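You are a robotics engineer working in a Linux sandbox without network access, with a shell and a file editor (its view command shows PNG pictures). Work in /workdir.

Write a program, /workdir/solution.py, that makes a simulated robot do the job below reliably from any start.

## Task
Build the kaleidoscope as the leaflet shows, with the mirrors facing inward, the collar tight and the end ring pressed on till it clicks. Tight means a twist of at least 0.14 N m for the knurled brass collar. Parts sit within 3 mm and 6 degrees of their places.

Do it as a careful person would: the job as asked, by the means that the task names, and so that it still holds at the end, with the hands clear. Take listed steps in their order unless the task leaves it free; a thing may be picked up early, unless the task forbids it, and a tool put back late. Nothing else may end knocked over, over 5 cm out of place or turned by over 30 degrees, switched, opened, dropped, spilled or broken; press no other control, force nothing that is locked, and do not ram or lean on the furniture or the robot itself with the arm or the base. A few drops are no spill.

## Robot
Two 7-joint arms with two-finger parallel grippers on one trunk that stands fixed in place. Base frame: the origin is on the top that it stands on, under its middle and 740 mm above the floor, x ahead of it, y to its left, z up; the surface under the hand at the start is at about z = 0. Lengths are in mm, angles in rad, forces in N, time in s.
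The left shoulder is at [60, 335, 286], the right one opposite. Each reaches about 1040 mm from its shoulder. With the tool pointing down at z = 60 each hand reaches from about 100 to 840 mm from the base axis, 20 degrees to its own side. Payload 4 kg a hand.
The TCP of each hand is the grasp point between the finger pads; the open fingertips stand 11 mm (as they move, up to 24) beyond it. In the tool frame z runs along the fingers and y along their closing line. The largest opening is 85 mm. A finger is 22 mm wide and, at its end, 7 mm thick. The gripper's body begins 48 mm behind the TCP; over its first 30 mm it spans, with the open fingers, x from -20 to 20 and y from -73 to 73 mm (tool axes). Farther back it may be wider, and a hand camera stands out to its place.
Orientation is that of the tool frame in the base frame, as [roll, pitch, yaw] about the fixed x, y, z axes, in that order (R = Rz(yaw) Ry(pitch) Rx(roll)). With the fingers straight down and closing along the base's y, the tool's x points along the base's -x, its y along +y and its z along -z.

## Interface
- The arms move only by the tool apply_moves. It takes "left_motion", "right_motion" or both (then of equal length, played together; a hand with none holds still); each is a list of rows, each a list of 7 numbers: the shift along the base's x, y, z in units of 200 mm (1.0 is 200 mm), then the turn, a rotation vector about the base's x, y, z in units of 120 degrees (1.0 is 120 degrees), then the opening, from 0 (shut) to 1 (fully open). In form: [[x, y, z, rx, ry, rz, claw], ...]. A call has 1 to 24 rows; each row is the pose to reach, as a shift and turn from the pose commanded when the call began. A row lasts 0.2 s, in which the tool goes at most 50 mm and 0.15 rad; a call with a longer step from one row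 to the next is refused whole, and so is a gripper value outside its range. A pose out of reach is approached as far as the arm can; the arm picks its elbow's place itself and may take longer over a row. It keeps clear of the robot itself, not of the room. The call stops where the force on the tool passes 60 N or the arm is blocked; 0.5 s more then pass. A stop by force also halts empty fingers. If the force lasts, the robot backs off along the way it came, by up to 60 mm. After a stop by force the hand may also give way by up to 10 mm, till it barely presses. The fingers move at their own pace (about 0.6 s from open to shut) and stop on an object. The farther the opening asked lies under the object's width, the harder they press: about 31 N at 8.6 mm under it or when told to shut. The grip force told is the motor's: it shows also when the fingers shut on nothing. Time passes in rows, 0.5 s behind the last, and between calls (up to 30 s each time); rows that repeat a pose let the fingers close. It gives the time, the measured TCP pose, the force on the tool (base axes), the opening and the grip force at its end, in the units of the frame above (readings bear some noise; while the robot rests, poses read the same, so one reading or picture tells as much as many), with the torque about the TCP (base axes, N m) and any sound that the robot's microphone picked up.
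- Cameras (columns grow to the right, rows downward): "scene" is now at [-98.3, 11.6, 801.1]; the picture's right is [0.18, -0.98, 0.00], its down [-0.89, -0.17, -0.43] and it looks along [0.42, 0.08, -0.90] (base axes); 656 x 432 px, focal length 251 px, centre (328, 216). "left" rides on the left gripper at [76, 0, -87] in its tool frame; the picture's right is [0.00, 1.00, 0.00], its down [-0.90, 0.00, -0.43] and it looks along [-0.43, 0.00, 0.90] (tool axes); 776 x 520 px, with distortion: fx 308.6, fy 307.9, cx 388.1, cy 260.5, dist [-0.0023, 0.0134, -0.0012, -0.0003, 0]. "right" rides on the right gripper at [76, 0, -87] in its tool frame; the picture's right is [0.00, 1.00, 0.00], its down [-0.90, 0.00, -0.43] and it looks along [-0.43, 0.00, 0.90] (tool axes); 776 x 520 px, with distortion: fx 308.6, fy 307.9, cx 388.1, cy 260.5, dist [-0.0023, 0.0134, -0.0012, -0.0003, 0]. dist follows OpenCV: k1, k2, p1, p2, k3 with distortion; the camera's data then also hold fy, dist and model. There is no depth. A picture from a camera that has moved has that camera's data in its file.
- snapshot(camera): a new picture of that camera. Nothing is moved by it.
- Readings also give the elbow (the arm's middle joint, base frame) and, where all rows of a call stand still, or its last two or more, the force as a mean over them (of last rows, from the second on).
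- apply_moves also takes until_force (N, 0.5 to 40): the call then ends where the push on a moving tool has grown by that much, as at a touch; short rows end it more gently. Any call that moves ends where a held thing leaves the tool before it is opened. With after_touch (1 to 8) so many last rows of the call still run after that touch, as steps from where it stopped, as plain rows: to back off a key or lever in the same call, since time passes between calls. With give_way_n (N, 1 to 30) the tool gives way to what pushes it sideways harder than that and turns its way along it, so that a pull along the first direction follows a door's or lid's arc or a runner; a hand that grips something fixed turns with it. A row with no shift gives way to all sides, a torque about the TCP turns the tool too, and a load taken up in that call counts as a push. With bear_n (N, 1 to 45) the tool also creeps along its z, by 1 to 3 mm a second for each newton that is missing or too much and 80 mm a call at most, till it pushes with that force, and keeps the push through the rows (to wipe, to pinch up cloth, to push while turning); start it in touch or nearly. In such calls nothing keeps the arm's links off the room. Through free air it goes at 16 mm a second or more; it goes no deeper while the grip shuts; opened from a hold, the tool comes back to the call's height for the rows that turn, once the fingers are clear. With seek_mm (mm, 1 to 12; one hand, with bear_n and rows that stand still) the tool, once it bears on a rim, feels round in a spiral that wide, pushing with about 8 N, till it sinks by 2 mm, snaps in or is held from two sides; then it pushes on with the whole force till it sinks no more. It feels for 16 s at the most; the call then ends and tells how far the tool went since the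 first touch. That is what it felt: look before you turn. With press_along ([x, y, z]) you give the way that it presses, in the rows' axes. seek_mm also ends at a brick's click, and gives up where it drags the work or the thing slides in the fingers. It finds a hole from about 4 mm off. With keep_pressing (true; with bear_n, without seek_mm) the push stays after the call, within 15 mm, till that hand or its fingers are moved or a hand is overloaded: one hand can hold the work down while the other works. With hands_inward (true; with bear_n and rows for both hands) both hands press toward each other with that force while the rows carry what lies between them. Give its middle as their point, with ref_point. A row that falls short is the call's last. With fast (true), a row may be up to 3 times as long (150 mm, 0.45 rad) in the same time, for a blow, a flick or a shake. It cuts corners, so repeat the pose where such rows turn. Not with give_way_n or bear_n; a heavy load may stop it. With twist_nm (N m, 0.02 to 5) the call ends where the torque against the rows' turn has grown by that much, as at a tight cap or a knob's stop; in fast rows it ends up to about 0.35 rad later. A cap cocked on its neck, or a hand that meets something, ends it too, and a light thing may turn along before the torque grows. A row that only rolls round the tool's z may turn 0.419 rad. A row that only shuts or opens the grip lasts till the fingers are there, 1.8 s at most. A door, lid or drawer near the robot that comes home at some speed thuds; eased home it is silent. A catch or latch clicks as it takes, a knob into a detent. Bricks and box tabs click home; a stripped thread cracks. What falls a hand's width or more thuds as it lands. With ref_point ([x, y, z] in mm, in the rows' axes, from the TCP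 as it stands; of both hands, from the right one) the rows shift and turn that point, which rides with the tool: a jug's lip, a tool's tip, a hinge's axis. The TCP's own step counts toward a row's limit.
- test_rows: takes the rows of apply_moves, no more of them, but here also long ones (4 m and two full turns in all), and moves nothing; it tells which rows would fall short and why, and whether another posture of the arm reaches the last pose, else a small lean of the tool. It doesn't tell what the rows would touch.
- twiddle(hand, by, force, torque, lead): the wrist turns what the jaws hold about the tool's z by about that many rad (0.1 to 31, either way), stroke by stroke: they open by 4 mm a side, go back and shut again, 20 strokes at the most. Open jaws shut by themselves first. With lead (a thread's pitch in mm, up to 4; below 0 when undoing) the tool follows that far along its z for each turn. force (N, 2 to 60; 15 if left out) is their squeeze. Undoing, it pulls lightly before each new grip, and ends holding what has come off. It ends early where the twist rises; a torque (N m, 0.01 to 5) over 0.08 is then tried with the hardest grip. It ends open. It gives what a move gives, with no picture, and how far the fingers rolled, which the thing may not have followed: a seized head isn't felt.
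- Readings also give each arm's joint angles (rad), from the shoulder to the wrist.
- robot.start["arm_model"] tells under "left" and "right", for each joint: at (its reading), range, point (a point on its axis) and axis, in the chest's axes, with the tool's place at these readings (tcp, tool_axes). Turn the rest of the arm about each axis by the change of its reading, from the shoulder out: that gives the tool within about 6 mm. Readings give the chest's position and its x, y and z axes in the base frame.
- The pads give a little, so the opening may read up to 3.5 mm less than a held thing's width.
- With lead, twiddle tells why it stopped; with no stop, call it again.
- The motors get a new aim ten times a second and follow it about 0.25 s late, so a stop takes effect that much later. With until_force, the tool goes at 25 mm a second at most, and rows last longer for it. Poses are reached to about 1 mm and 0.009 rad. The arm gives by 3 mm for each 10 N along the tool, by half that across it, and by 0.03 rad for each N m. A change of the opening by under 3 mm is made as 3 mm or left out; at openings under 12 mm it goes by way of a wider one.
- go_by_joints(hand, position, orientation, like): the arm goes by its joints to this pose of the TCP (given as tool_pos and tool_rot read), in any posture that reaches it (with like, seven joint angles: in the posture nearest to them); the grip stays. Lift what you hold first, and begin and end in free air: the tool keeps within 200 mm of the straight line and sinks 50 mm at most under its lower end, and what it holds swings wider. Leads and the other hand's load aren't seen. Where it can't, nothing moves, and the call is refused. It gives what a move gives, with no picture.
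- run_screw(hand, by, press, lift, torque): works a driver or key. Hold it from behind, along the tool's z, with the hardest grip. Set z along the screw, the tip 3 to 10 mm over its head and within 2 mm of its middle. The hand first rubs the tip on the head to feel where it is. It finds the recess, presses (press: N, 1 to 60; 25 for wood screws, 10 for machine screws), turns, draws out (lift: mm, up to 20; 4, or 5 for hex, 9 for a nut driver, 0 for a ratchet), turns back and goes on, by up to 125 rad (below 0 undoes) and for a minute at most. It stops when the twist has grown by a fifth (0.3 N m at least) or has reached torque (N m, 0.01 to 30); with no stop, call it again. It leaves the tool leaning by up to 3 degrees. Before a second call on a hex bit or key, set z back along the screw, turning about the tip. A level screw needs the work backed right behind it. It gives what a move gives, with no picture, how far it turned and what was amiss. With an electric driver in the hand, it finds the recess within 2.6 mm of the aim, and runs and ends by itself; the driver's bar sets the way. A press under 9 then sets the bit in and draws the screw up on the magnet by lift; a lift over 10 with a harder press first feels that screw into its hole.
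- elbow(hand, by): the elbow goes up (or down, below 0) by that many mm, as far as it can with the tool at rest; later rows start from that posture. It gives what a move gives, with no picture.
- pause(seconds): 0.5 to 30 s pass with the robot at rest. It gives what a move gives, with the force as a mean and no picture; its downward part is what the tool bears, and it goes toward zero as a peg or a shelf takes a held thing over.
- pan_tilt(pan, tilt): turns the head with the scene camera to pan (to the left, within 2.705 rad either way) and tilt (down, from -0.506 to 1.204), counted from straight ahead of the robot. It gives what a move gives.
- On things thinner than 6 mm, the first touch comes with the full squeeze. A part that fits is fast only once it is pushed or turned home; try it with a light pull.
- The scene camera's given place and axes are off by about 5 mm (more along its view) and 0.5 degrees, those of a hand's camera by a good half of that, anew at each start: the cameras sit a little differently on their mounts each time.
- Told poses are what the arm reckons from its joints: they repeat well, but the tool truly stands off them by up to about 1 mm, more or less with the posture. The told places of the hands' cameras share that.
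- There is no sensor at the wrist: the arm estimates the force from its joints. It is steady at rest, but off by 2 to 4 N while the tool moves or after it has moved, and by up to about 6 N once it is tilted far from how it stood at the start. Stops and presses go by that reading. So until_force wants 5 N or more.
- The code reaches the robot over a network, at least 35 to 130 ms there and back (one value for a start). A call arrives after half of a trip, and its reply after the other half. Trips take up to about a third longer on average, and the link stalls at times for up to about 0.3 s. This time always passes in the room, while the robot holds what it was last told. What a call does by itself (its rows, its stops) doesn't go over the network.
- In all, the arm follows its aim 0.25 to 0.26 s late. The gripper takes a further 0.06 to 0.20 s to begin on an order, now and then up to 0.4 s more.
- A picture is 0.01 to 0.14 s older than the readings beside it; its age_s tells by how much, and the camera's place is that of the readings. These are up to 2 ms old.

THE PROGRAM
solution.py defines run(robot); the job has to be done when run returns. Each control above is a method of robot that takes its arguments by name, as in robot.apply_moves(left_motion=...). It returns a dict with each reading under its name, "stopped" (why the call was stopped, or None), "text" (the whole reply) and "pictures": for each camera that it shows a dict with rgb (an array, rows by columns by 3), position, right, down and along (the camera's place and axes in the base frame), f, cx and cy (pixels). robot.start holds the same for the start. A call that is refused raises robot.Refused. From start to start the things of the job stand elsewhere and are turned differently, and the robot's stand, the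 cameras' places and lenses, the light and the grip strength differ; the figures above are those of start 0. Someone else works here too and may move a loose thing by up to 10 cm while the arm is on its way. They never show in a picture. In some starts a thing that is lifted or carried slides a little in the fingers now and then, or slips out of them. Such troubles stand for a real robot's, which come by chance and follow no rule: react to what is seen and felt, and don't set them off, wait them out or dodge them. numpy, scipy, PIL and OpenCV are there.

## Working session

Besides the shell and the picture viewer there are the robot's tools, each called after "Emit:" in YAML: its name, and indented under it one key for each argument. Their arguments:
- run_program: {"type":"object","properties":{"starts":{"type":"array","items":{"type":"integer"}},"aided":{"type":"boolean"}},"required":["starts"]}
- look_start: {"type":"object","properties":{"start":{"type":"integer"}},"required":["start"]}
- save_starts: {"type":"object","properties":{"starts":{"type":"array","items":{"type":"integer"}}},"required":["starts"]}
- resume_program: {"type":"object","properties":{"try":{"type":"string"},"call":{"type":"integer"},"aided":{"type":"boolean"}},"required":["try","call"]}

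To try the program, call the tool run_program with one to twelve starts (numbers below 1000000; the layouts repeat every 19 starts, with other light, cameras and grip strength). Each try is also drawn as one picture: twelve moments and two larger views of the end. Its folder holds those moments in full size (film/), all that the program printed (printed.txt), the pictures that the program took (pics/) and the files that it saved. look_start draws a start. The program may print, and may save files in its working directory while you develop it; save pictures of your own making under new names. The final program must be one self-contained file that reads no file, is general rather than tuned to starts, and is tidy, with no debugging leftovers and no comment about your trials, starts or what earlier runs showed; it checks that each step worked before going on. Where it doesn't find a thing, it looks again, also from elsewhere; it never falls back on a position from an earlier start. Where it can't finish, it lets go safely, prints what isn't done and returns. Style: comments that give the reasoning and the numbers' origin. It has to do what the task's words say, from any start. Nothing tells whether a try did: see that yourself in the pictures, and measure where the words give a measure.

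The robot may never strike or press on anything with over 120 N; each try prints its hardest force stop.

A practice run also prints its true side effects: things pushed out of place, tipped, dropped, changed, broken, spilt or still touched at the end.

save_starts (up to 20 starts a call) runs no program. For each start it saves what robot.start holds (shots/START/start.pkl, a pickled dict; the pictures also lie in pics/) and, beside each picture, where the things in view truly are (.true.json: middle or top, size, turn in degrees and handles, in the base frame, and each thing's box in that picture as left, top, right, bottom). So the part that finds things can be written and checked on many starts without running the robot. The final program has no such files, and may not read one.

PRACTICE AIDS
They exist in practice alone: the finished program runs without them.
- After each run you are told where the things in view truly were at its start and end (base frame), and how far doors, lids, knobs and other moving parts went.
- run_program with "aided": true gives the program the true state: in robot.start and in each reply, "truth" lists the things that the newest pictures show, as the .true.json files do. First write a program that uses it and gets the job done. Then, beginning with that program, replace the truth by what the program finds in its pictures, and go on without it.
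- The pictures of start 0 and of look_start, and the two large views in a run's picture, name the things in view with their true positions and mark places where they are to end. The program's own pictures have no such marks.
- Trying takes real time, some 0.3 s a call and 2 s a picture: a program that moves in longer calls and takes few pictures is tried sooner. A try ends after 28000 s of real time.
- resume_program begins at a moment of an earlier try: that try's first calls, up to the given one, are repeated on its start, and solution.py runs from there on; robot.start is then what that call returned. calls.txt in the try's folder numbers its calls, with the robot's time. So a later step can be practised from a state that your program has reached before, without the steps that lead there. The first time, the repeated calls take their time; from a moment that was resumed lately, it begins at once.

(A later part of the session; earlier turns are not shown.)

```bash
cd /workdir && cat src/00_head.py src/05_parts.py src/24_spot.py
```

```text
"""Builds the kaleidoscope as its leaflet shows.

The order is: three mirror strips into the barrel's slots, blue backs outward; the brass collar, screwed tight;
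the clear pane; the chip dish; the frosted pane; the red end ring, pressed on till it clicks.

The scene camera finds the board that holds the kit. A slot leaves its strip about 0.4 mm of play, far less than
the cameras' told places are off, so a hand's camera is first calibrated on the barrel's top. Each part is then
looked for just before it is taken, set down by feel, and looked at again in its place.

Lengths are in mm, forces in N and angles in degrees, unless rad is said. A tool pose is (place, azimuth, tilt).
The board's frame has its origin on the table under the barrel's axis, x toward the leaflet, y toward the rack.
"""
from itertools import product
from typing import NamedTuple

import cv2
import numpy as np
from scipy.ndimage import gaussian_filter1d
from scipy.optimize import least_squares
from scipy.spatial.transform import Rotation

# Sizes measured on the kit, in the board's frame.
BOARD_TOP = 20.0
BOARD_X, BOARD_Y = (-60.0, 130.0), (-280.0, 280.0)
RIM_Z, RIM_R = 142.0, 21.35  # the top of the barrel's brass neck
SLOT_RADIUS, SLOT_AIM = 11.3, 11.8  # from the barrel's axis to a seated strip, and to the middle of a slot's mouth
MIRROR_LENGTH, MIRROR_HALF = 122.0, 14.0  # a strip is 122 by 28 by 3
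MIRROR_TOP, MIRROR_SEATED = 142.0, 154.0  # the height of its top in the rack and in the barrel
RACK_X, RACK_YS, RACK_TOP = -25.0, (105.0, 170.0, 235.0), 50.0
POST_RADIUS = 13.0  # of the posts that the panes lie on
PITCH = 1.5  # of the collar's thread

# The robot.
CAMERA = np.array([76.0, 0.0, -87.0])  # a hand camera's told place in its tool's axes
SHOULDER = 56.0  # the radius round an arm's foot that the robot keeps its hands out of

# Choices.
TIGHT = 0.3  # N m: twice the 0.14 asked, since the twist is only estimated from the arm's joints
MIRROR_GRIP = 30.0  # how far the fingertips reach down over a strip: most of a pad, so it can slide and still hold
HOVER = 45.0  # a round part is looked at from, and lifted to, this much higher: over its 30 mm tall neighbours
SLIDE = 10.0  # room that is kept under a carried part in case it slides down in the fingers

UP = np.array([0.0, 0.0, 1.0])


def unit(degrees):
    """The level unit vector at this azimuth."""
    a = np.radians(degrees)
    return np.stack([np.cos(a), np.sin(a), 0 * a], -1)


def turn(degrees):
    """The rotation about the vertical by this angle."""
    c, s = np.cos(np.radians(degrees)), np.sin(np.radians(degrees))
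    return np.array([[c, -s, 0], [s, c, 0], [0, 0, 1.0]])


def wrap(degrees):
    return (degrees + 180) % 360 - 180


def azimuth(v):
    return np.degrees(np.arctan2(v[1], v[0]))


# ---------------------------------------------------------------------------------------------- The round parts

class Edge(NamedTuple):
    """A circular edge of a round thing."""
    radius: float
    height: float  # over the thing's bottom
    arc: str = "all"  # or only the "near" or "far" half, where it is the thing's silhouette
    sense: tuple = None  # weights of red, green and blue that rise outward across it; None: any change of colour
    bore: float = None  # for the end of a bore, its other end's height: it shows only through that end


class Part(NamedTuple):
    """A round part of the kit. Sizes are measured on the parts; places are in the board's frame."""
    name: str
    width: float
    height: float
    home: tuple  # where the board presents it: the first place to look
    marks: tuple  # rings (from radius, to radius, shade) that tell it from above; a repeated one counts double
    edges: tuple  # its outline on the board
    pinch: float  # height at which the pads hold it
    depth: float  # how far the fingertips' lowest corner reaches below that
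    landing: float  # height of its bottom over the table when it, or a fingertip, meets the barrel's stack
    seat: float  # the same when it is fully home
    seated: tuple  # its outline there


BRASS, GREEN = (1, 0.6, -0.6), (-1, 1.5, -0.5)
LIGHTER, DARKER = (0.6, 0.6, 0.6), (-0.6, -0.6, -0.6)
RIM = (Edge(RIM_R, 0, "all", BRASS),)
# The dish is as dark as the mat, so there only its glass floor, seen through its bore, shows where it is.
WINDOW = (Edge(18.8, 14.2, "near", DARKER, 2.3), Edge(18.8, 2.3, "far", DARKER, 14.2))

COLLAR = Part(
    "collar", width=56, height=30, home=(80, 170, 20),
    marks=((0, 11, "dark"), (19, 25, "brass"), (19, 25, "brass")),
    edges=(Edge(16.8, 22.5, "all", BRASS), Edge(28.1, 0.9, "near", (-1, -0.3, 1.3))),
    pinch=16, depth=10, landing=139.5, seat=135.0,
    seated=(Edge(16.8, 22.5, "all", (1, 0, -1)),))
CLEAR = Part(
    "clear pane", width=44, height=3, home=(-20, -115, 38),
    marks=((15, 21, "glass"), (15, 21, "glass"), (26, 31, "not glass")),
    edges=(Edge(22, 2.9, "far", (0, -1, 0)), Edge(22, 0.4, "near", (0, -1, 0))),
    pinch=1.5, depth=4.0, landing=167.5, seat=157.3,
    seated=(Edge(22.2, 2.2, "all", (0.5, -1, -0.5)), Edge(17, 0, "all", (1, 0, -1))))
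DISH = Part(
    "chip dish", width=50.5, height=16.4, home=(-20, -210, 20),
    marks=((0, 12, "chips"), (20, 24, "dark"), (20, 24, "grey")),
    edges=WINDOW,
    pinch=11, depth=4.5, landing=160.5, seat=160.5,
    seated=WINDOW + (Edge(25.2, 16.4, "far", LIGHTER),))
FROSTED = Part(
    "frosted pane", width=44, height=4, home=(70, -115, 38),
    marks=((0, 19, "white"), (0, 19, "white"), (27, 32, "not white")),
    edges=(Edge(22.1, 3.2, "far", DARKER), Edge(22.1, 0.1, "near", DARKER)),
    pinch=2, depth=4.0, landing=179.0, seat=175.0,
    seated=(Edge(21.7, 4.1, "all", DARKER),))
RING = Part(
    "end ring", width=57, height=23.4, home=(70, -210, 20),
    marks=((0, 10, "not red"), (20, 27, "red"), (20, 27, "red")),
    edges=(Edge(28.7, 23.3, "far", (-1.5, 1.5, 0)), Edge(28.8, 0, "near", (-1.5, 1.5, 0)),
           Edge(17.9, 23.3, "all", (1.5, -0.7, 0))),
    pinch=16, depth=9, landing=161.3, seat=160.0,
    seated=(Edge(18, 23.4, "near", DARKER), Edge(18, 20.7, "far", DARKER), Edge(28.6, 23.4, "far", (-1, 2, 0))))
ROUND_PARTS = (COLLAR, CLEAR, DISH, FROSTED, RING)  # in the leaflet's order


def ramp(x, low, high):
    """0 at `low`, 1 at `high`, level beyond them."""
    return np.clip((x - low) / (high - low), 0, 1)


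def mat_colour(view, space):
    """The colour of the board's grey mat in this picture: the reference for light and colour cast."""
    points = level_grid(space.origin, space.yaw, np.arange(-50, 121, 10.0), np.arange(-270, 271, 10.0), BOARD_TOP)
    colours = view.colours(points)[view.shows(points)]
    return np.median(colours if len(colours) > 30 else view.rgb.reshape(-1, 3), 0)


def shades(colours, mat):
    """How much (0..1) each colour is of each shade that the parts have.

    Colours are log ratios to the mat's. Each ramp runs from where the other things end to where that shade begins.
    """
    r, g, b = np.moveaxis(logs(colours * (mat.mean() / mat)) - logs(mat.mean()), -1, 0)
    light, vivid = (r + g + b) / 3, np.max([r, g, b], 0) - np.min([r, g, b], 0)
    named = {
        "brass": ramp((r + g) / 2 - b, 0.5, 0.85) * ramp(r - g, 0.7, 0.5),
        "red": ramp(r - np.maximum(g, b), 0.4, 0.7),
        "white": ramp(light, 0.45, 0.75) * ramp(vivid, 0.32, 0.2),
        "glass": ramp(g - r, 0.01, 0.07) * ramp(g - b, 0.0, 0.04) * ramp(light, -0.2, 0.1),
        "blue": ramp(b - r, 0.2, 0.45),
        "dark": ramp(light, -0.1, -0.4),
        "grey": ramp(vivid, 0.4, 0.2),
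        "chips": ramp(vivid, 0.3, 0.6) * ramp(light, -0.2, 0.2),
    }
    return {**named, **{"not " + name: 1 - value for name, value in named.items()}}


def spot(view, part, space):
    """Finds a round part anywhere in this picture by its colours, then by its outline; None if it is not there.

    A part lies on its post, on the board or on the table in front of the leaflet; each has its height.
    """
    cell = 2.0
    xs, ys = np.arange(-200, 181, cell), np.arange(-420, 421, cell)
    x, y = np.meshgrid(xs, ys, indexing="ij")
    on_board = (BOARD_X[0] < x) & (x < BOARD_X[1]) & (BOARD_Y[0] < y) & (y < BOARD_Y[1])
    levels = [(BOARD_TOP, on_board), (0.0, ~on_board & (x < 150))]
    if part.home[2] > BOARD_TOP:
        levels.append((part.home[2], np.hypot(x - part.home[0], y - part.home[1]) < POST_RADIUS))
    mat = mat_colour(view, space)
    radius = np.hypot(*np.meshgrid(*[np.arange(-32, 33, cell)] * 2))
    found = []
    for z, allowed in levels:
        grid = level_grid(space.origin, space.yaw, xs, ys, z + 0.85 * part.height)
        shade, shown, score = shades(view.colours(grid), mat), view.shows(grid), 1
        for inner, outer, name in part.marks:
            ring = ((inner <= radius) & (radius <= outer)).astype(np.float32)
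            share = cv2.filter2D((shade[name] * shown).astype(np.float32), -1, ring / ring.sum())
            score = score * np.maximum(share, 0)
        score = cv2.GaussianBlur(score, (0, 0), 1) ** (1 / len(part.marks)) * allowed
        for _ in range(3):
            best = np.unravel_index(np.argmax(score), score.shape)
            if score[best] < 0.4:
                break
            seen = fit_round(view, part.edges, [*grid[best][:2], z], search=6)
            found.append((seen.quality - 0.3 * abs(seen.growth), seen))
            score[np.hypot(x - x[best], y - y[best]) < 25] = 0
    # About half of the outline must be there, at the right size.
    rank, seen = max(found, key=lambda f: f[0], default=(0, None))
    return seen if rank > 0.48 else None


def slot_direction(views, rim):
    """Azimuth (modulo 120) from the barrel's axis to a slot: dark slots in front of grey back walls."""
    along = np.arange(-12, 12.1, 1.5)[:, None]

    def walls(az, distance):
        normals = np.repeat(unit(az + np.array([0, 120, 240])), len(along), 0)
        return rim + distance * normals + np.tile(along, (3, 1)) * np.cross(UP, normals), normals

    def step(az):
        """The rise in brightness from within the slots to their back walls, 13.1 mm from the axis."""
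        return sum(np.diff(logs(view.colours(np.stack([walls(az, d)[0] for d in (11.5, 14.7)]))), axis=0).mean()
                   for view in views)

    az = max(np.arange(0, 120, 2.0), key=step)
    for span in (1.2, 0.8):
        points, normals = walls(az, SLOT_RADIUS + 1.8)
        offset, slope = np.hstack([find_edges(view, points, normals, span, LIGHTER) for view in views])
        design = np.tile(np.c_[np.tile(along, (3, 1)), np.repeat(np.eye(3), len(along), 0)], (len(views), 1))
        x, _ = robust_solve(design, offset, np.clip(slope / np.percentile(slope, 70), 0, 1))
        az -= np.degrees(x[0])
    return az


def line_end(view, corner, along, across, reach):
    """The end of a strip's green glass edge that runs `along` to about `corner`, or None.

    It is sought in the plane of `along` and `across`, within `reach` (mm) each way.
    """
    cell = 0.5
    steps, sides = np.arange(-reach[0] - 20, reach[0] + 10.1, cell), np.arange(-reach[1] - 3, reach[1] + 3.1, cell)
    grid = corner + steps[:, None, None] * along + sides[:, None] * across
    green = cv2.blur(contrast(view.colours(grid), GREEN), (3, 3)) * view.shows(grid)
    core = cv2.erode(green, np.ones((1, 3)))  # wears away the thinner line of a strip that stands farther off
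    # The line is greener than 3 mm to either side, over the 20 mm before its end. Over the 10 mm after the end
    # nothing within 2 mm may be so: else the line's blurred fringe would seem to end where the background changes.
    ridge = np.cumsum(np.clip(core[:, 6:-6] - np.maximum(green[:, :-12], green[:, 12:]), 0, 20), 0)
    score = (ridge[40:-20] - ridge[:-60]) / 40 - cv2.dilate((ridge[60:] - ridge[40:-20]) / 20, np.ones((1, 9)))
    i, j = np.unravel_index(np.argmax(score), score.shape)
    if score[i, j] < 5:
        return None
    end, back = grid[i + 40, j + 6], np.arange(2, 18.0)
    # The line's middle lies between its two sides, half the strip's thickness away; then its end is refined.
    for span in (1.2, 0.7):
        line = end - back[:, None] * along
        left, right = (find_edges(view, line + s * 1.4 * across, np.tile(s * across, (len(line), 1)), span, None)[0]
                       for s in (1, -1))
        end = end + across * robust_solve(np.c_[back ** 0, back], (left - right) / 2, np.ones(len(line)))[0][0]
    for span, sense in ((2.0, np.negative(GREEN)), (0.9, None)):
        tip = end + np.linspace(-0.6, 0.6, 5)[:, None] * across
        end = end + along * np.mean(find_edges(view, tip, np.tile(along, (5, 1)), span, sense)[0])
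    return end


def find_strip(view, guess, az, reach):
    """Middle of the top of an upright strip that runs along az, away from the camera; or None.

    Only its far end is used: at the near end the green top runs on into the green side.
    """
    end = line_end(view, guess + MIRROR_HALF * unit(az), unit(az), unit(az + 90), reach)
    return None if end is None else end - MIRROR_HALF * unit(az)


def shows_blue(view, top, az, mat):
    """Whether the face that this view shows of an upright strip is its blue back."""
    face = top + np.linspace(-8, 8, 5)[:, None, None] * unit(az) - np.linspace(20, 70, 8)[:, None] * UP
    return shades(view.colours(face), mat)["blue"].mean() > 0.5


def strip_in_hand(view, place, tool, top, tilt):
    """The middle of the held strip's foot (tool axes) and the tilt that sets it upright, or None.

    `top` (tool axes) and `tilt` tell how it was gripped.
    The camera sees the strip edge-on, as a line from its far upper corner to its near lower corner.
    The upper one tells how far it has slid down, the lower one then how it hangs.
    """
    hang = tool_axes(0, tilt).T @ tool_axes(0)
    tool, top = tool @ hang, top @ hang
    x, y, z = tool.T
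    # A slide down to the fingertips draws that corner in by up to 40 mm; a push from below moves it out by under 8.
    upper = line_end(view, place + tool @ top - (MIRROR_HALF - 16) * x, -x, y, (24, 1.5))
    if upper is None:
        return None
    eye, sight = (view.place - place) @ tool, (upper - view.place) @ tool
    slide = eye[2] + sight[2] * (top[0] - MIRROR_HALF - eye[0]) / sight[0] - top[2]
    top = np.array([top[0], 0, top[2] + slide * (abs(slide) > 2)])  # up to 2 mm may be the picture's error
    lower = line_end(view, place + tool @ (top + [MIRROR_HALF, 0, MIRROR_LENGTH]), x, y, (25, 3))
    if lower is None:
        return None
    # The corner lies on its line of sight, as far from the top's middle as the strip's size says.
    sight = (lower - view.place) @ tool / np.linalg.norm(lower - view.place)
    out = (top - eye) @ sight
    out += np.sqrt(out ** 2 - np.sum((top - eye) ** 2) + MIRROR_LENGTH ** 2 + MIRROR_HALF ** 2)
    corner = eye + sight * out
    lean = np.arctan2(corner[0] - top[0], corner[2] - top[2]) - np.arctan2(MIRROR_HALF, MIRROR_LENGTH)
    return hang @ (corner - MIRROR_HALF * np.array([np.cos(lean), 0, -np.sin(lean)])), tilt + np.degrees(lean)
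```

```bash
cd /workdir && cat src/60_job.py | sed -n 1,330p
```

```text
# ------------------------------------------------------------------------------------------------------ The job

def grip_point(part, tilt):
    """The point between the pads (tool axes) at which a round part is pinched by a tool tilted so far.

    On a tilted hand it lies towards the 22 mm wide finger's lower corner, so far that the pad still
    reaches half the part's depth under it.
    """
    t = np.radians(tilt)
    x = 11 - part.depth / max(2 * np.sin(t), part.depth / 11)
    return np.array([x, 0, fingertip(part.width) - (part.depth - (11 - x) * np.sin(t)) / np.cos(t)])


def holding(point, place, az, tilt):
    """The tool pose that has `point` (tool axes) at `place`."""
    return place - tool_axes(az, tilt) @ point, az, tilt


def overlook(point, place, az, tilt):
    """From 45 mm ahead and 15 mm above that, the camera sees the barrel's top past what is held."""
    return holding(point, place + 45 * unit(az) + 15 * UP, az, tilt)


class Plan(NamedTuple):
    """How a part is taken to the barrel."""
    cost: float
    arm: Arm
    tilt: float
    pick: float  # azimuth at the pick
    put: float  # azimuth at the barrel


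class Job:
    """The leaflet's steps, each checked before the next."""

    def __init__(self, robot):
        self.rig = Rig(robot)
        self.space = None
        self.arm = None  # the arm at work
        self.stack = RIM, RIM_Z  # outline of the last thing on the barrel, and the height that it counts from
        self.axis = None  # where the latest part was aimed
        self.slots = []  # azimuths of the barrel's empty slots
        self.way_back = None  # where the thing in the hand was taken, and how far it was lifted

    # Finding one's way about

    def find_bench(self):
        """Finds the board in the scene camera's picture, turning the head if need be."""
        picture = self.rig.robot.start["pictures"]["scene"]
        for pan in (0.0, 0.7, -0.7, 1.4, -1.4, None):
            origin, yaw, score = find_board(View(picture))
            # The board's whole outline is worth 1.5, the barrel 0.5; the arms hide some of the outline.
            if score > 1.1:
                self.space = Space(self.rig, origin, yaw)
                return
            if pan is not None:
                self.rig.call("pan_tilt", pan=pan, tilt=1.1)
                picture = self.rig.call("snapshot", camera="scene")["pictures"]["scene"]
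        raise Trouble("the board with the barrel is not in sight")

    @property
    def stack_top(self):
        return self.space.posts["barrel"][3]

    def grow_stack(self, top):
        self.space.posts["barrel"] = (*self.space.posts["barrel"][:3], max(top, self.stack_top))

    def easiest(self, arm, poses_at, opening, at):
        """(strain, azimuth) of the least awkward way to take the poses that `poses_at` gives for an azimuth."""
        return min((self.space.strain(arm, poses_at(az), opening, at, arm is not self.arm), az)
                   for az in self.space.yaw + np.arange(0, 360, 15))

    def look_at(self, target, ahead, left, below, roll=None):
        """A picture of `target` from the easiest side, or from near that roll of the wrist; None if there is none."""
        arm = self.arm
        poses = [viewpoint(target, az, tilt, ahead + below * np.tan(np.radians(tilt)), left, below)
                 for tilt in (0, 12, 24) for az in range(0, 360, 15)]
        costs = [self.space.strain(arm, [pose], arm.opening) + pose[2]
                 + (0 if roll is None else 0.3 * abs(arm.roll(*pose) - roll)) for pose in poses]
        if np.isinf(min(costs)):
            return None
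        try:
            self.space.travel(arm, poses[np.argmin(costs)])
        except NoWay:
            return None
        return arm.look()

    def beside_barrel(self, arm):
        """Whether this arm's foot stands so near the barrel that its shoulder cramps a hand there."""
        return np.linalg.norm((arm.shoulder - self.space.origin)[:2]) < 190

    def take_over(self, arm):
        """Makes this arm the one at work, with the other one well away from the barrel."""
        self.withdraw()
        self.arm, space, other = arm, self.space, self.rig.other(arm)
        if self.beside_barrel(other):
            space.stand_aside(other)
        else:
            space.make_way(arm, [(space.to_base(0, 0, z), az, 0) for z in (180, 290) for az in range(0, 360, 90)], 50)
        if arm.mount is None:
            self.calibrate()

    def withdraw(self):
        """Lifts the working hand clear of all that stands on the board; a far-reaching arm also draws in.

        At 230 mm the fingertips are over the finished barrel (184 mm), at 290 mm well clear of it.
        """
        arm = self.arm
        if arm:
            out = (arm.place - arm.shoulder) * [1, 1, 0]
            arm.shift(max(0.0, 230 - arm.place[2]) * UP)
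            arm.shift(max(0.0, 290 - arm.place[2]) * UP - out * max(0.0, 1 - 520 / np.linalg.norm(out)))

    def calibrate(self):
        """Finds the hand camera's true mount, and the barrel's axis, from views of the barrel's top.

        Views from opposite sides tell the camera's offset, views from two heights its lean.
        """
        arm, space, (edges, z) = self.arm, self.space, self.stack
        arm.opening = 85.0
        side = 110 if arm.roll(*arm.pose) > 0 else -110
        guess, search, views, sightings = space.to_base(0, 0, z), 40, [], []
        # Six views spread over the picture, the heights and the wrist's rolls; the last two are spares.
        for stand in ((50, 0, 220, side), (15, 20, 130, side), (55, -45, 140, 0), (10, 45, 170, 0),
                      (55, -20, 130, -side), (15, 25, 210, -side), (40, 0, 180, 0), (40, 0, 150, side)):
            view = self.look_at(guess + edges[0].height * UP, *stand)
            # The camera's error along its view makes the top look up to 10 mm nearer or farther than it is.
            seen = view and max((fit_round(view, edges, guess + error * UP, search) for error in (0, -5, 5, -10, 10)),
                                key=lambda seen: seen.quality - 0.3 * abs(seen.growth))
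            if seen and seen.quality > 0.6:
                guess, search = np.array([*seen.bottom[:2], z]), 10
                space.origin[:2] = guess[:2]
                views.append(view)
                sightings.append(seen)
            if len(views) == 6:
                break
        if len(views) < 5:
            raise Trouble("the barrel's top could not be made out")
        arm.mount, centre, spread = calibrate(views, sightings, guess)
        if spread > 0.5:  # a pixel at this distance
            raise Trouble("the views of the barrel do not agree")
        space.origin[:2] = centre[:2]
        if edges is RIM:
            slot = slot_direction(views, centre)
            self.slots = [slot, slot + 120, slot + 240]
            # The barrel's hexagonal foot keys it to the board, so its slots also give the board's exact yaw.
            space.yaw += np.clip((slot - space.yaw + 30) % 60 - 30, -3, 3)

    def barrel_axis(self, view):
        """The barrel's axis as this view has it: the arm's own error differs by up to 1 mm between postures."""
        edges, z = self.stack
        seen = fit_round(view, edges, self.space.to_base(0, 0, z))
        # A circle of the wrong size has partly caught a neighbouring edge; then the calibrated axis is better.
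        return seen.bottom * [1, 1, 0] if seen.quality > 0.5 and abs(seen.growth) < 0.4 else self.space.origin

    def attempt(self, step, *arguments):
        """Runs a step, starting over from above the board as long as it only misses."""
        reasons = []
        for _ in range(6):
            try:
                return step(*arguments)
            except Miss as miss:
                reasons.append(str(miss))
                self.arm.shift(max(0.0, 230 - self.arm.place[2]) * UP)
        raise Trouble("; ".join(dict.fromkeys(reasons)))

    # The mirrors

    def plan_mirror(self, arm, y, top, back, slots):
        """How to take the strip at `top` to one of these slots so that its back, now facing `back`, faces out."""
        space, plans = self.space, []
        point = np.array([0, 0, fingertip(3) - MIRROR_GRIP])
        # The fingers must close across the strip, but the hand is free to tilt in its plane.
        for side, tilt in product((90, -90), (0, 20, 30)):
            grasp = holding(point, top, back + side, tilt)
            cost = space.strain(arm, [grasp, moved(grasp, 140 * UP), self.beside(top, back, back + side)], 25,
                                [("mirror", y), ("rack", y)], arm is not self.arm)
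            for slot in slots:
                poses = [holding(point, space.to_base(0, 0, z) + SLOT_RADIUS * unit(slot), slot + side, tilt)
                         for z in np.linspace(MIRROR_SEATED + MIRROR_GRIP, RIM_Z + MIRROR_LENGTH + 26, 3)]
                strain = space.strain(arm, poses, 14, ["barrel"], arm is not self.arm)
                plans.append((Plan(cost + strain + 3 * abs(tilt), arm, tilt, back + side, slot + side), slot))
        return min(plans, key=lambda plan: plan[0].cost)

    @staticmethod
    def beside(top, back, az):
        """A viewpoint along a strip in the rack, far enough to one side to show that side's colour."""
        return viewpoint(top + 30 * unit(back), az, 0, 60, 0, 150)

    def choose_arm(self):
        """Starts with the arm that has the most room for the three strips."""
        space = self.space

        def cost(arm):
            plans = (self.plan_mirror(arm, y, space.to_base(RACK_X, y, MIRROR_TOP), space.yaw, [space.yaw + slot])
                     for y, slot in zip(RACK_YS, (60, 180, 300)))
            return sum(plan.cost for plan, _ in plans)

        self.take_over(min(self.rig.arms, key=lambda arm: (self.beside_barrel(arm), cost(arm))))

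    def take_mirror(self, y):
        """Lifts the strip at rack place y out; returns the plan, its slot and its top in tool axes."""
        arm, space = self.arm, self.space
        guess = space.to_base(RACK_X, y, MIRROR_TOP)
        arm.opening = 25.0
        for back in (space.yaw, space.yaw + 180):
            plan, slot = self.plan_mirror(arm, y, guess, back, self.slots)
            if np.isinf(plan.cost):
                continue
            space.travel(arm, self.beside(guess, back, plan.pick))
            view = arm.look()
            top = find_strip(view, guess, plan.pick, (15, 15))
            if top is not None and shows_blue(view, top, plan.pick, mat_colour(view, space)):
                break
        else:
            raise Miss("no strip with a blue back is within reach in the rack")
        space.posts["mirror", y] = (*space.to_board(top)[:2], MIRROR_HALF, MIRROR_TOP)
        point = np.array([0, 0, fingertip(3) - MIRROR_GRIP])
        grasp = holding(point, top, plan.pick, plan.tilt)
        space.travel(arm, moved(grasp, (MIRROR_GRIP + 5) * UP), [grasp, moved(grasp, 140 * UP)])
        if arm.feel(grasp[0] - arm.place, 4, 6) and arm.place[2] > grasp[0][2] + 3:
            raise Miss("the fingers met something over the strip")
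        arm.settle(point, top, (1.0, 0.7, 1.0))
        arm.shut_on(2.8, 1.2)
        strip = (top - np.linspace(0, MIRROR_LENGTH - 10, 8)[:, None] * UP - arm.place) @ arm.axes * [1, 0, 1]
        arm.hold(np.c_[strip[2:], np.full(6, MIRROR_HALF)])
        self.way_back = arm.pose, 140
        space.posts.pop(("mirror", y), None)
        # Slowly till its foot has left the rack, then up till it hangs over the other strips.
        arm.rows([(z * UP, np.zeros(3)) for z in (5, 11, 18, 26, 35, 55, 85, 120, 150)])
        return plan, slot, strip[0]

    def enter_slot(self, plan, slot, top):
        """Brings the held strip's foot into the slot's mouth, which leaves it about 0.4 mm to each side."""
        arm, space, az, tilt = self.arm, self.space, plan.put, plan.tilt
        foot = top - MIRROR_LENGTH * UP @ tool_axes(az, tilt)
        # Aim and landing are each about 0.2 mm off, so later tries spread out by steps of that play.
        spread = ((0, 0), (0, 0.3), (0, -0.3), (0.6, 0), (-0.6, 0), (0, 0.6), (0.6, -0.5), (-0.6, -0.5))
        for along, out in 2 * spread:
            mouth = space.to_base(0, 0, RIM_Z) + SLOT_RADIUS * unit(slot)
            # The strips already in stand 12 mm proud of the rim.
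            hover = holding(foot, mouth + 26 * UP, az, tilt)
            space.travel(arm, hover, [moved(hover, (MIRROR_GRIP - MIRROR_LENGTH - 14) * UP)])
            view = arm.look()
            seen = strip_in_hand(view, arm.place, arm.axes, top, plan.tilt)
            if seen is None:
                continue
            # A lean of under a degree may be the picture's error, and the slot's play takes it.
            foot, tilt = seen[0], seen[1] if abs(seen[1] - plan.tilt) > 1 else plan.tilt
            mouth = self.barrel_axis(view) + RIM_Z * UP + (SLOT_AIM + out) * unit(slot) + along * unit(az)
            if abs(tilt - arm.tilt) > 1 or np.linalg.norm((mouth - arm.where(foot))[:2]) > 2:
                arm.go(holding(foot, mouth + 17 * UP, az, tilt))
            arm.level(az, tilt)
            if not arm.feel(mouth + 2.5 * UP - arm.where(foot), 2, 7):
                arm.settle(foot, mouth + 2 * UP, (0.35, 0.18, 0.8))
                arm.feel(-7 * UP, 0.6)
                if arm.where(foot)[2] < RIM_Z - 3:
                    return
            arm.shift(18 * UP)
        raise Trouble("the strip does not enter its slot")

    def lower_strip(self):
        """Goes down till the fingertips are level with the seated strips' tops; the strip slides the rest by itself."""
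        arm = self.arm
        for _ in range(3):
            rest = min(arm.where([x, 0, fingertip(3)])[2] for x in (-11, 11)) - (MIRROR_SEATED + 0.5)
            if rest < 3 or not arm.feel(-rest * UP, 5, 7):
                break
        arm.let_go(14)

    def fit_mirror(self, y):
        """Takes the strip at rack place y into a slot, and checks that it has gone all the way down."""
        arm, space = self.arm, self.space
        plan, slot, top = self.take_mirror(y)
        seated = space.to_base(0, 0, MIRROR_SEATED) + SLOT_RADIUS * unit(slot)
        try:
            self.enter_slot(plan, slot, top)
            self.lower_strip()
        except Slip:
            # Right over its slot it may have dropped home by itself, which the look below tells.
            if np.linalg.norm((arm.where(top) - seated)[:2]) > 5:
                raise
            self.lower_strip()
        self.grow_stack(MIRROR_SEATED)
        for _ in range(3):
            arm.shift(30 * UP)
            # From here each mm that it stands too high moves its far end by 0.7 mm in the picture.
            seen = find_strip(arm.look(), seated, plan.put, (12, 2))
            if seen is not None and np.linalg.norm(seen - seated) < 1.6:
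                self.slots.remove(slot)
                return
            arm.grip(0)
            arm.feel(seated - 3 * UP - arm.where([0, 0, fingertip(0)]), 2, 8)
        raise Miss("the strip does not sit in its slot")

    # The round parts

    def plan_part(self, part, bottom):
        """The arm, tilt and azimuths for a part. Its tilt holds from pick to put, so that the part stays level."""
        plans, pinch = [], bottom + part.pinch * UP
        landing = self.space.to_base(0, 0, part.landing + part.pinch)
        clear = self.space.to_base(0, 0, max(self.stack_top, part.landing) + part.pinch + SLIDE)
        for arm in sorted(self.rig.arms, key=lambda arm: arm is not self.arm):
            for tilt in range(0, 41, 5):
                # Upright is best, and a change of hands costs a camera's calibration.
                cost = tilt + 15 * (arm is not self.arm)
                if plans and cost > min(plan.cost for plan in plans):
                    break
                point = grip_point(part, tilt)
                # An arm that could not also lift it to the barrel's height is too far stretched to work well.
                pick = self.easiest(
                    arm, lambda az: [holding(point, pinch + z * UP, az, tilt) for z in (0, HOVER, RIM_Z)],
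                    part.width + 16, [part.name, ("post", part.name)])
                put = self.easiest(
                    arm, lambda az: [holding(point, landing, az, tilt), overlook(point, clear, az, tilt)],
                    part.width + 10, ["barrel"])
                plans.append(Plan(cost + pick[0] + put[0], arm, tilt, pick[1], put[1]))
        plan = min(plans, key=lambda plan: plan.cost)
        if np.isinf(plan.cost):
            raise Trouble("neither hand has room to take it")
        return plan

    def search(self, part, near):
        """Looks about for a part that is not where it was thought to be, the nearest places first."""
        space = self.space
        self.arm.opening = 85.0
        # From 270 mm up, these eight pictures cover the board and the table round it.
        places = [space.to_base(x, y, BOARD_TOP) for x in (-70, 60) for y in (-230, -90, 90, 230)]
```

```bash
cd /workdir && cat src/60_job.py | sed -n 330,600p
```

```text
        places = [space.to_base(x, y, BOARD_TOP) for x in (-70, 60) for y in (-230, -90, 90, 230)]
        places.sort(key=lambda place: np.linalg.norm(place - near))
        for target, roll in [(near, 90), (near, -90)] + [(place, None) for place in places]:
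            view = self.look_at(np.array([*target[:2], BOARD_TOP]), 60, 0, 270, roll)
            seen = view and spot(view, part, space)
            if seen:
                return seen.bottom
        raise Trouble("it is nowhere in sight")

    def take_part(self, part):
        """Lifts a round part; returns the plan and the pinched point of its axis in tool axes."""
        space = self.space
        bottom = space.to_base(*space.posts[part.name][:2], space.posts[part.name][3] - part.height)
        for _ in range(6):
            # Off its post, a pane leaves the fingertips no room under it.
            held = part if bottom[2] > BOARD_TOP + 1 else part._replace(depth=min(part.depth, part.pinch))
            plan = self.plan_part(held, bottom)
            if plan.arm is not self.arm:
                self.take_over(plan.arm)
                continue
            arm, point = self.arm, grip_point(held, plan.tilt)
            arm.opening = part.width + 16
            grasp = holding(point, bottom + part.pinch * UP, plan.pick, plan.tilt)
            space.travel(arm, moved(grasp, HOVER * UP), [grasp])
            # Someone may have moved it meanwhile, so it is only taken where the last look shows it.
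            seen = spot(arm.look(), part, space)
            expected, bottom = bottom, seen.bottom if seen else self.search(part, bottom)
            space.note(part, bottom)
            if np.linalg.norm(bottom - expected) < 5:
                break
        else:
            raise Miss("it does not stay where it is seen")
        if not seen:  # the view from here was too flat, but one from above has confirmed the place
            arm.opening = part.width + 16
            space.travel(arm, moved(grasp, HOVER * UP), [grasp])
        pinch = bottom + part.pinch * UP
        if arm.feel(pinch - arm.where(point), 5, 6) and arm.where(point)[2] > pinch[2] + 2:
            # Something unknown stands under a fingertip, so the next plan has to turn the fingers away from here.
            for side in (1, -1):
                x, y, z = space.to_board(arm.where([0, side * (arm.opening / 2 + 4), fingertip(arm.opening)]))
                space.posts["touched", part.name, side] = (x, y, 2, z)
            raise Miss("the fingers met something beside it")
        arm.settle(point, pinch, (0.8, 0.6, 0.4))
        arm.shut_on(part.width, 2.5)
        rim = bottom + (5 - SLIDE) * UP + (part.width / 2 - 5) * unit(np.arange(0, 360, 45))
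        arm.hold(np.c_[(rim - arm.place) @ arm.axes, np.full(len(rim), 5.0)])
        self.way_back = arm.pose, HOVER
        point = (pinch - arm.place) @ arm.axes * [1, 0, 1]
        arm.rows([(z * UP, np.zeros(3)) for z in (6, 20, HOVER)])
        return plan, point

    def turn_over(self, part, plan, point):
        """Turns the held part over on a free spot of the board: two quarter turns, with a new grip between them."""
        arm, space, opening = self.arm, self.space, part.width + 14
        # The hand swings further to the side that has no camera. Holding the part 7 mm behind the fingertips
        # and 14 mm over its lower face, it keeps them just clear of the board at either end.
        first, last, height = 35, -55, 14
        pivot = np.array([0, 0, fingertip(part.width) - 7])

        def swing_at(place):
            return self.easiest(arm, lambda az: [holding(pivot, place + height * UP, az, tilt)
                                                 for tilt in np.linspace(first, last, 4)], opening, [part.name])

        place = min((space.to_base(x, y, BOARD_TOP) for x in (20, 55, 90) for y in range(-240, 241, 40)), key=swing_at)
        strain, az = swing_at(place)
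        if np.isinf(strain):
            raise Trouble("it lies upside down, and there is no room to turn it")
        space.travel(arm, holding(point, place + (part.pinch + HOVER) * UP, az, plan.tilt))
        arm.feel(-(HOVER + 3) * UP, 3, 6)
        arm.let_go(opening)
        space.note(part, place)
        for before, after in ((height, part.width / 2), (part.width / 2, height)):
            arm.go(holding(pivot, place + before * UP, az, first))
            arm.shut_on(part.width, 2.5)
            arm.hold(np.array([[*pivot, part.width / 2]]))
            arm.go(*(holding(pivot, place + HOVER * UP, az, tilt) for tilt in (first, last)))
            arm.feel((after - 3 - HOVER) * UP, 2, 6)
            arm.let_go(opening)
            space.note(part, place)
            # On its side, the face that is to end lowest looks along az.
            place = place + (part.height - 2 * height) * unit(az)
        arm.go(*(holding(pivot, place + (height + HOVER) * UP, az, tilt) for tilt in (last, 0)))

    def land_part(self, part, plan, point):
        """Lowers the held part on to the barrel till it rests there, and lets go."""
        arm, space, az, tilt = self.arm, self.space, plan.put, plan.tilt
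        clear = (max(self.stack_top, part.landing) + part.pinch + SLIDE) * UP

        def excess():
            return arm.where(point)[2] - part.pinch - part.landing

        for _ in range(2):
            over = space.origin + clear
            space.travel(arm, overlook(point, over, az, tilt), [holding(point, over, az, tilt)])
            # The frosted pane lies loose by over a millimetre, so the ring is aimed at the barrel itself.
            self.axis = space.origin if part is RING else self.barrel_axis(arm.look())
            arm.go(holding(point, self.axis + clear + 6 * UP, az, tilt))
            arm.level(az, tilt)
            arm.settle(point, self.axis + clear + 3 * UP, (0.3, 0.3, 1.0))
            # 8 N carry it over a chamfer; the arm gives 2.5 mm before the push is that large.
            if not arm.feel(-(SLIDE - 1) * UP, 2, 8):
                arm.feel(-(excess() + 5.5) * UP, 1, 8)
            # Resting too high, it has caught on a rim or has slid down in the fingers. Feeling round cures
            # the first; the rims that it could not leave that way stand 14 mm or more over its landing.
            if excess() > 2:
                arm.rows([(np.zeros(3), np.zeros(3))] * 2, bear_n=9, seek_mm=3)
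            if excess() < 12:
                arm.let_go(part.width + 10)
                return
            arm.shift(25 * UP)
        self.put_back()
        raise Miss("it does not go on to the barrel")

    def lies_in_place(self, part, z, looks):
        """Whether the part's outline shows on the barrel's axis with its bottom at z, in one of so many looks."""
        arm, place = self.arm, self.axis + z * UP
        arm.shift(max(0.0, z + part.height + 35 - arm.place[2]) * UP)
        for roll in (None, 0, 90, -90)[:looks]:
            view = self.look_at(place + part.height * UP, 40, 0, 150, roll)
            seen = view and fit_round(view, part.seated, place, 4)
            # A part that is home is 1.5 mm off at most; one on a rim shows 2 mm off or more.
            # A height error of 4 mm shows as 0.7 mm of growth.
            if seen and seen.quality > 0.5 and np.linalg.norm(seen.bottom - place) < 1.8 and seen.growth < 0.9:
                return True
        return False

    def centre_part(self, part):
        """Shuts the fingers to the part's width from two sides, so that it drops home if it sits on a rim."""
        arm, point = self.arm, grip_point(part, 0)
        pinch = self.axis + (part.landing + part.pinch + 0.7) * UP
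        _, az = self.easiest(arm, lambda az: [holding(point, pinch, az + d, 0) for d in (-45, 45)], 85, ["barrel"])
        for d in (-45, 45, -45):
            arm.opening = 85.0
            self.space.travel(arm, holding(point, pinch + 40 * UP, az + d, 0))
            if not arm.feel(pinch + 2 * UP - arm.where(point), 4, 6):
                arm.settle(point, pinch, (0.6, 0.3, 0.4))
                arm.grip(part.width + 0.5)
                arm.grip(part.width + 14)
            arm.shift(40 * UP)

    def fit_part(self, part):
        """Takes a round part to the barrel, fastens it if it is one to be fastened, and checks its place."""
        space, self.axis = self.space, self.space.origin
        try:
            self.land_part(part, *self.take_part(part))
        except Slip:
            # It has fallen straight down: on to the barrel, where it may still go home, or else on to the board.
            below = np.array([*self.arm.place[:2], BOARD_TOP])
            on_post = np.linalg.norm((space.to_board(below) - part.home)[:2]) < POST_RADIUS
            space.note(part, np.array([*below[:2], part.home[2] if on_post else BOARD_TOP]))
            if np.linalg.norm((below - space.origin)[:2]) > 60:
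                raise
            for _ in range(2):
                self.centre_part(part)
                if self.lies_in_place(part, part.landing if part in (COLLAR, RING) else part.seat, 2):
                    break
            else:
                space.note(part, self.search(part, below))
                raise
        for remedies in (2, 1, 0):
            if part is COLLAR:
                self.tighten()
            if part is RING:
                self.press_ring()
            self.grow_stack(part.seat + part.height)
            if self.lies_in_place(part, part.seat, 3):
                break
            if not remedies or part in (COLLAR, RING):
                raise Trouble("it does not lie in its place")
            self.centre_part(part)
        del space.posts[part.name]
        self.stack = part.seated, part.seat

    def tighten(self):
        """Screws the collar down, in strokes over the widest turn that the hand has room for."""
        arm, space = self.arm, self.space
        place = self.axis + (COLLAR.landing + COLLAR.pinch + grip_point(COLLAR, 0)[2]) * UP
        facing = azimuth(place - arm.shoulder) + 180  # the azimuth at which the last joint is at zero
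        rolls = np.arange(-140, 141, 10)
        strains = np.array([space.strain(arm, [(place, facing + roll, 0)], 72, ["barrel"]) for roll in rolls])
        # A stroke of up to 150 degrees goes straight forward; a longer one would first roll back.
        gain, first, last = max((rolls[j] - rolls[i] - 3 * strains[i:j + 1].max(), rolls[j], rolls[i])
                                for i in range(len(rolls)) for j in range(i + 3, min(i + 16, len(rolls))))
        if np.isinf(gain):
            raise Trouble("the hand has no room to turn it")
        space.make_way(arm, [(place, facing + roll, 0) for roll in range(last, first + 1, 10)])
        arm.opening = COLLAR.width + 14
        # After a slip the fingers are no longer round the collar, and have to come from straight above.
        if np.linalg.norm(arm.place - place) > 20:
            space.travel(arm, (place + HOVER * UP, facing + first, 0))
        rolled, stops = 0.0, 0
        while stops < 2:
            # The thread is three turns long.
            if rolled > 5 * 2 * np.pi:
                raise Trouble("it turns without getting tight")
            arm.go((place - min(rolled / (2 * np.pi), 3) * PITCH * UP, facing + first, 0))
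            reply = self.rig.call("twiddle", hand=arm.name, by=float(np.radians(first - last)), force=20,
                                  torque=TIGHT, lead=PITCH)
            rolled += max(reply["fingers rolled"], 0.5)
            # One stop may be a knock or noise: it is tight when the next stroke meets the torque at once, too.
            stops = stops + 1 if "torque asked for" in (reply["stopped"] or "") else 0
            if stops == 2 and reply["fingers rolled"] > 0.6:
                stops = 1

    def press_ring(self):
        """Presses the ring home with both fingertips on its top: held by its sides, it would slide in the grip."""
        arm, top = self.arm, self.axis + (RING.landing + RING.height) * UP
        # Opened by 45 mm, the 7 mm thick fingertips stand on the middle of its face.
        tip = np.array([0, 0, fingertip(45)])
        _, az = self.easiest(arm, lambda az: [holding(tip, top, az, 0)], 45, ["barrel"])
        arm.shift(28 * UP)
        arm.opening = 45.0
        self.space.travel(arm, holding(tip, top + 10 * UP, az, 0))
        arm.level(az, 0)
        arm.settle(tip, top + 5 * UP, (0.6, 0.6, 1.0))
        arm.feel(-11 * UP)
        # Arm and fingers give about 4 mm for each 10 N, so the push grows to 25, 35 and 45 N.
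        clicked = any("heard:" in arm.shift(-depth * UP, 1)["text"] for depth in (10, 4, 4))
        arm.shift(15 * UP, 5)
        if not clicked:
            raise Trouble("it does not click")

    # Ending

    def put_back(self):
        """Sets what is in the hand down where it was taken."""
        arm, (pose, lift) = self.arm, self.way_back
        self.withdraw()
        self.space.travel(arm, moved(pose, lift * UP))
        arm.feel(-lift * UP, 5)
        arm.let_go(arm.width + 14)

    def clear_away(self):
        """Leaves the hands empty and clear of the work."""
        if self.arm and len(self.arm.load):
            self.put_back()
        self.withdraw()


def run(robot):
    job = Job(robot)
    steps = [("finding the board", job.find_bench), ("finding the barrel", job.choose_arm)]
    steps += [(f"mirror {n}", job.fit_mirror, y) for n, y in enumerate(RACK_YS, 1)]
    steps += [(part.name, job.fit_part, part) for part in ROUND_PARTS]
    for n, (name, *step) in enumerate(steps):
        try:
            job.attempt(*step)
        except Exception as trouble:  # a refused call or a failed fit must also end with a safe, empty hand
            print(f"Stopped at {name}: {trouble}. Not done: {', '.join(later[0] for later in steps[n:])}.")
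            break
    else:
        print("The kaleidoscope is built.")
    try:
        job.clear_away()
    except Exception as trouble:
        print(f"The hand could not be taken clear: {trouble}.")
```

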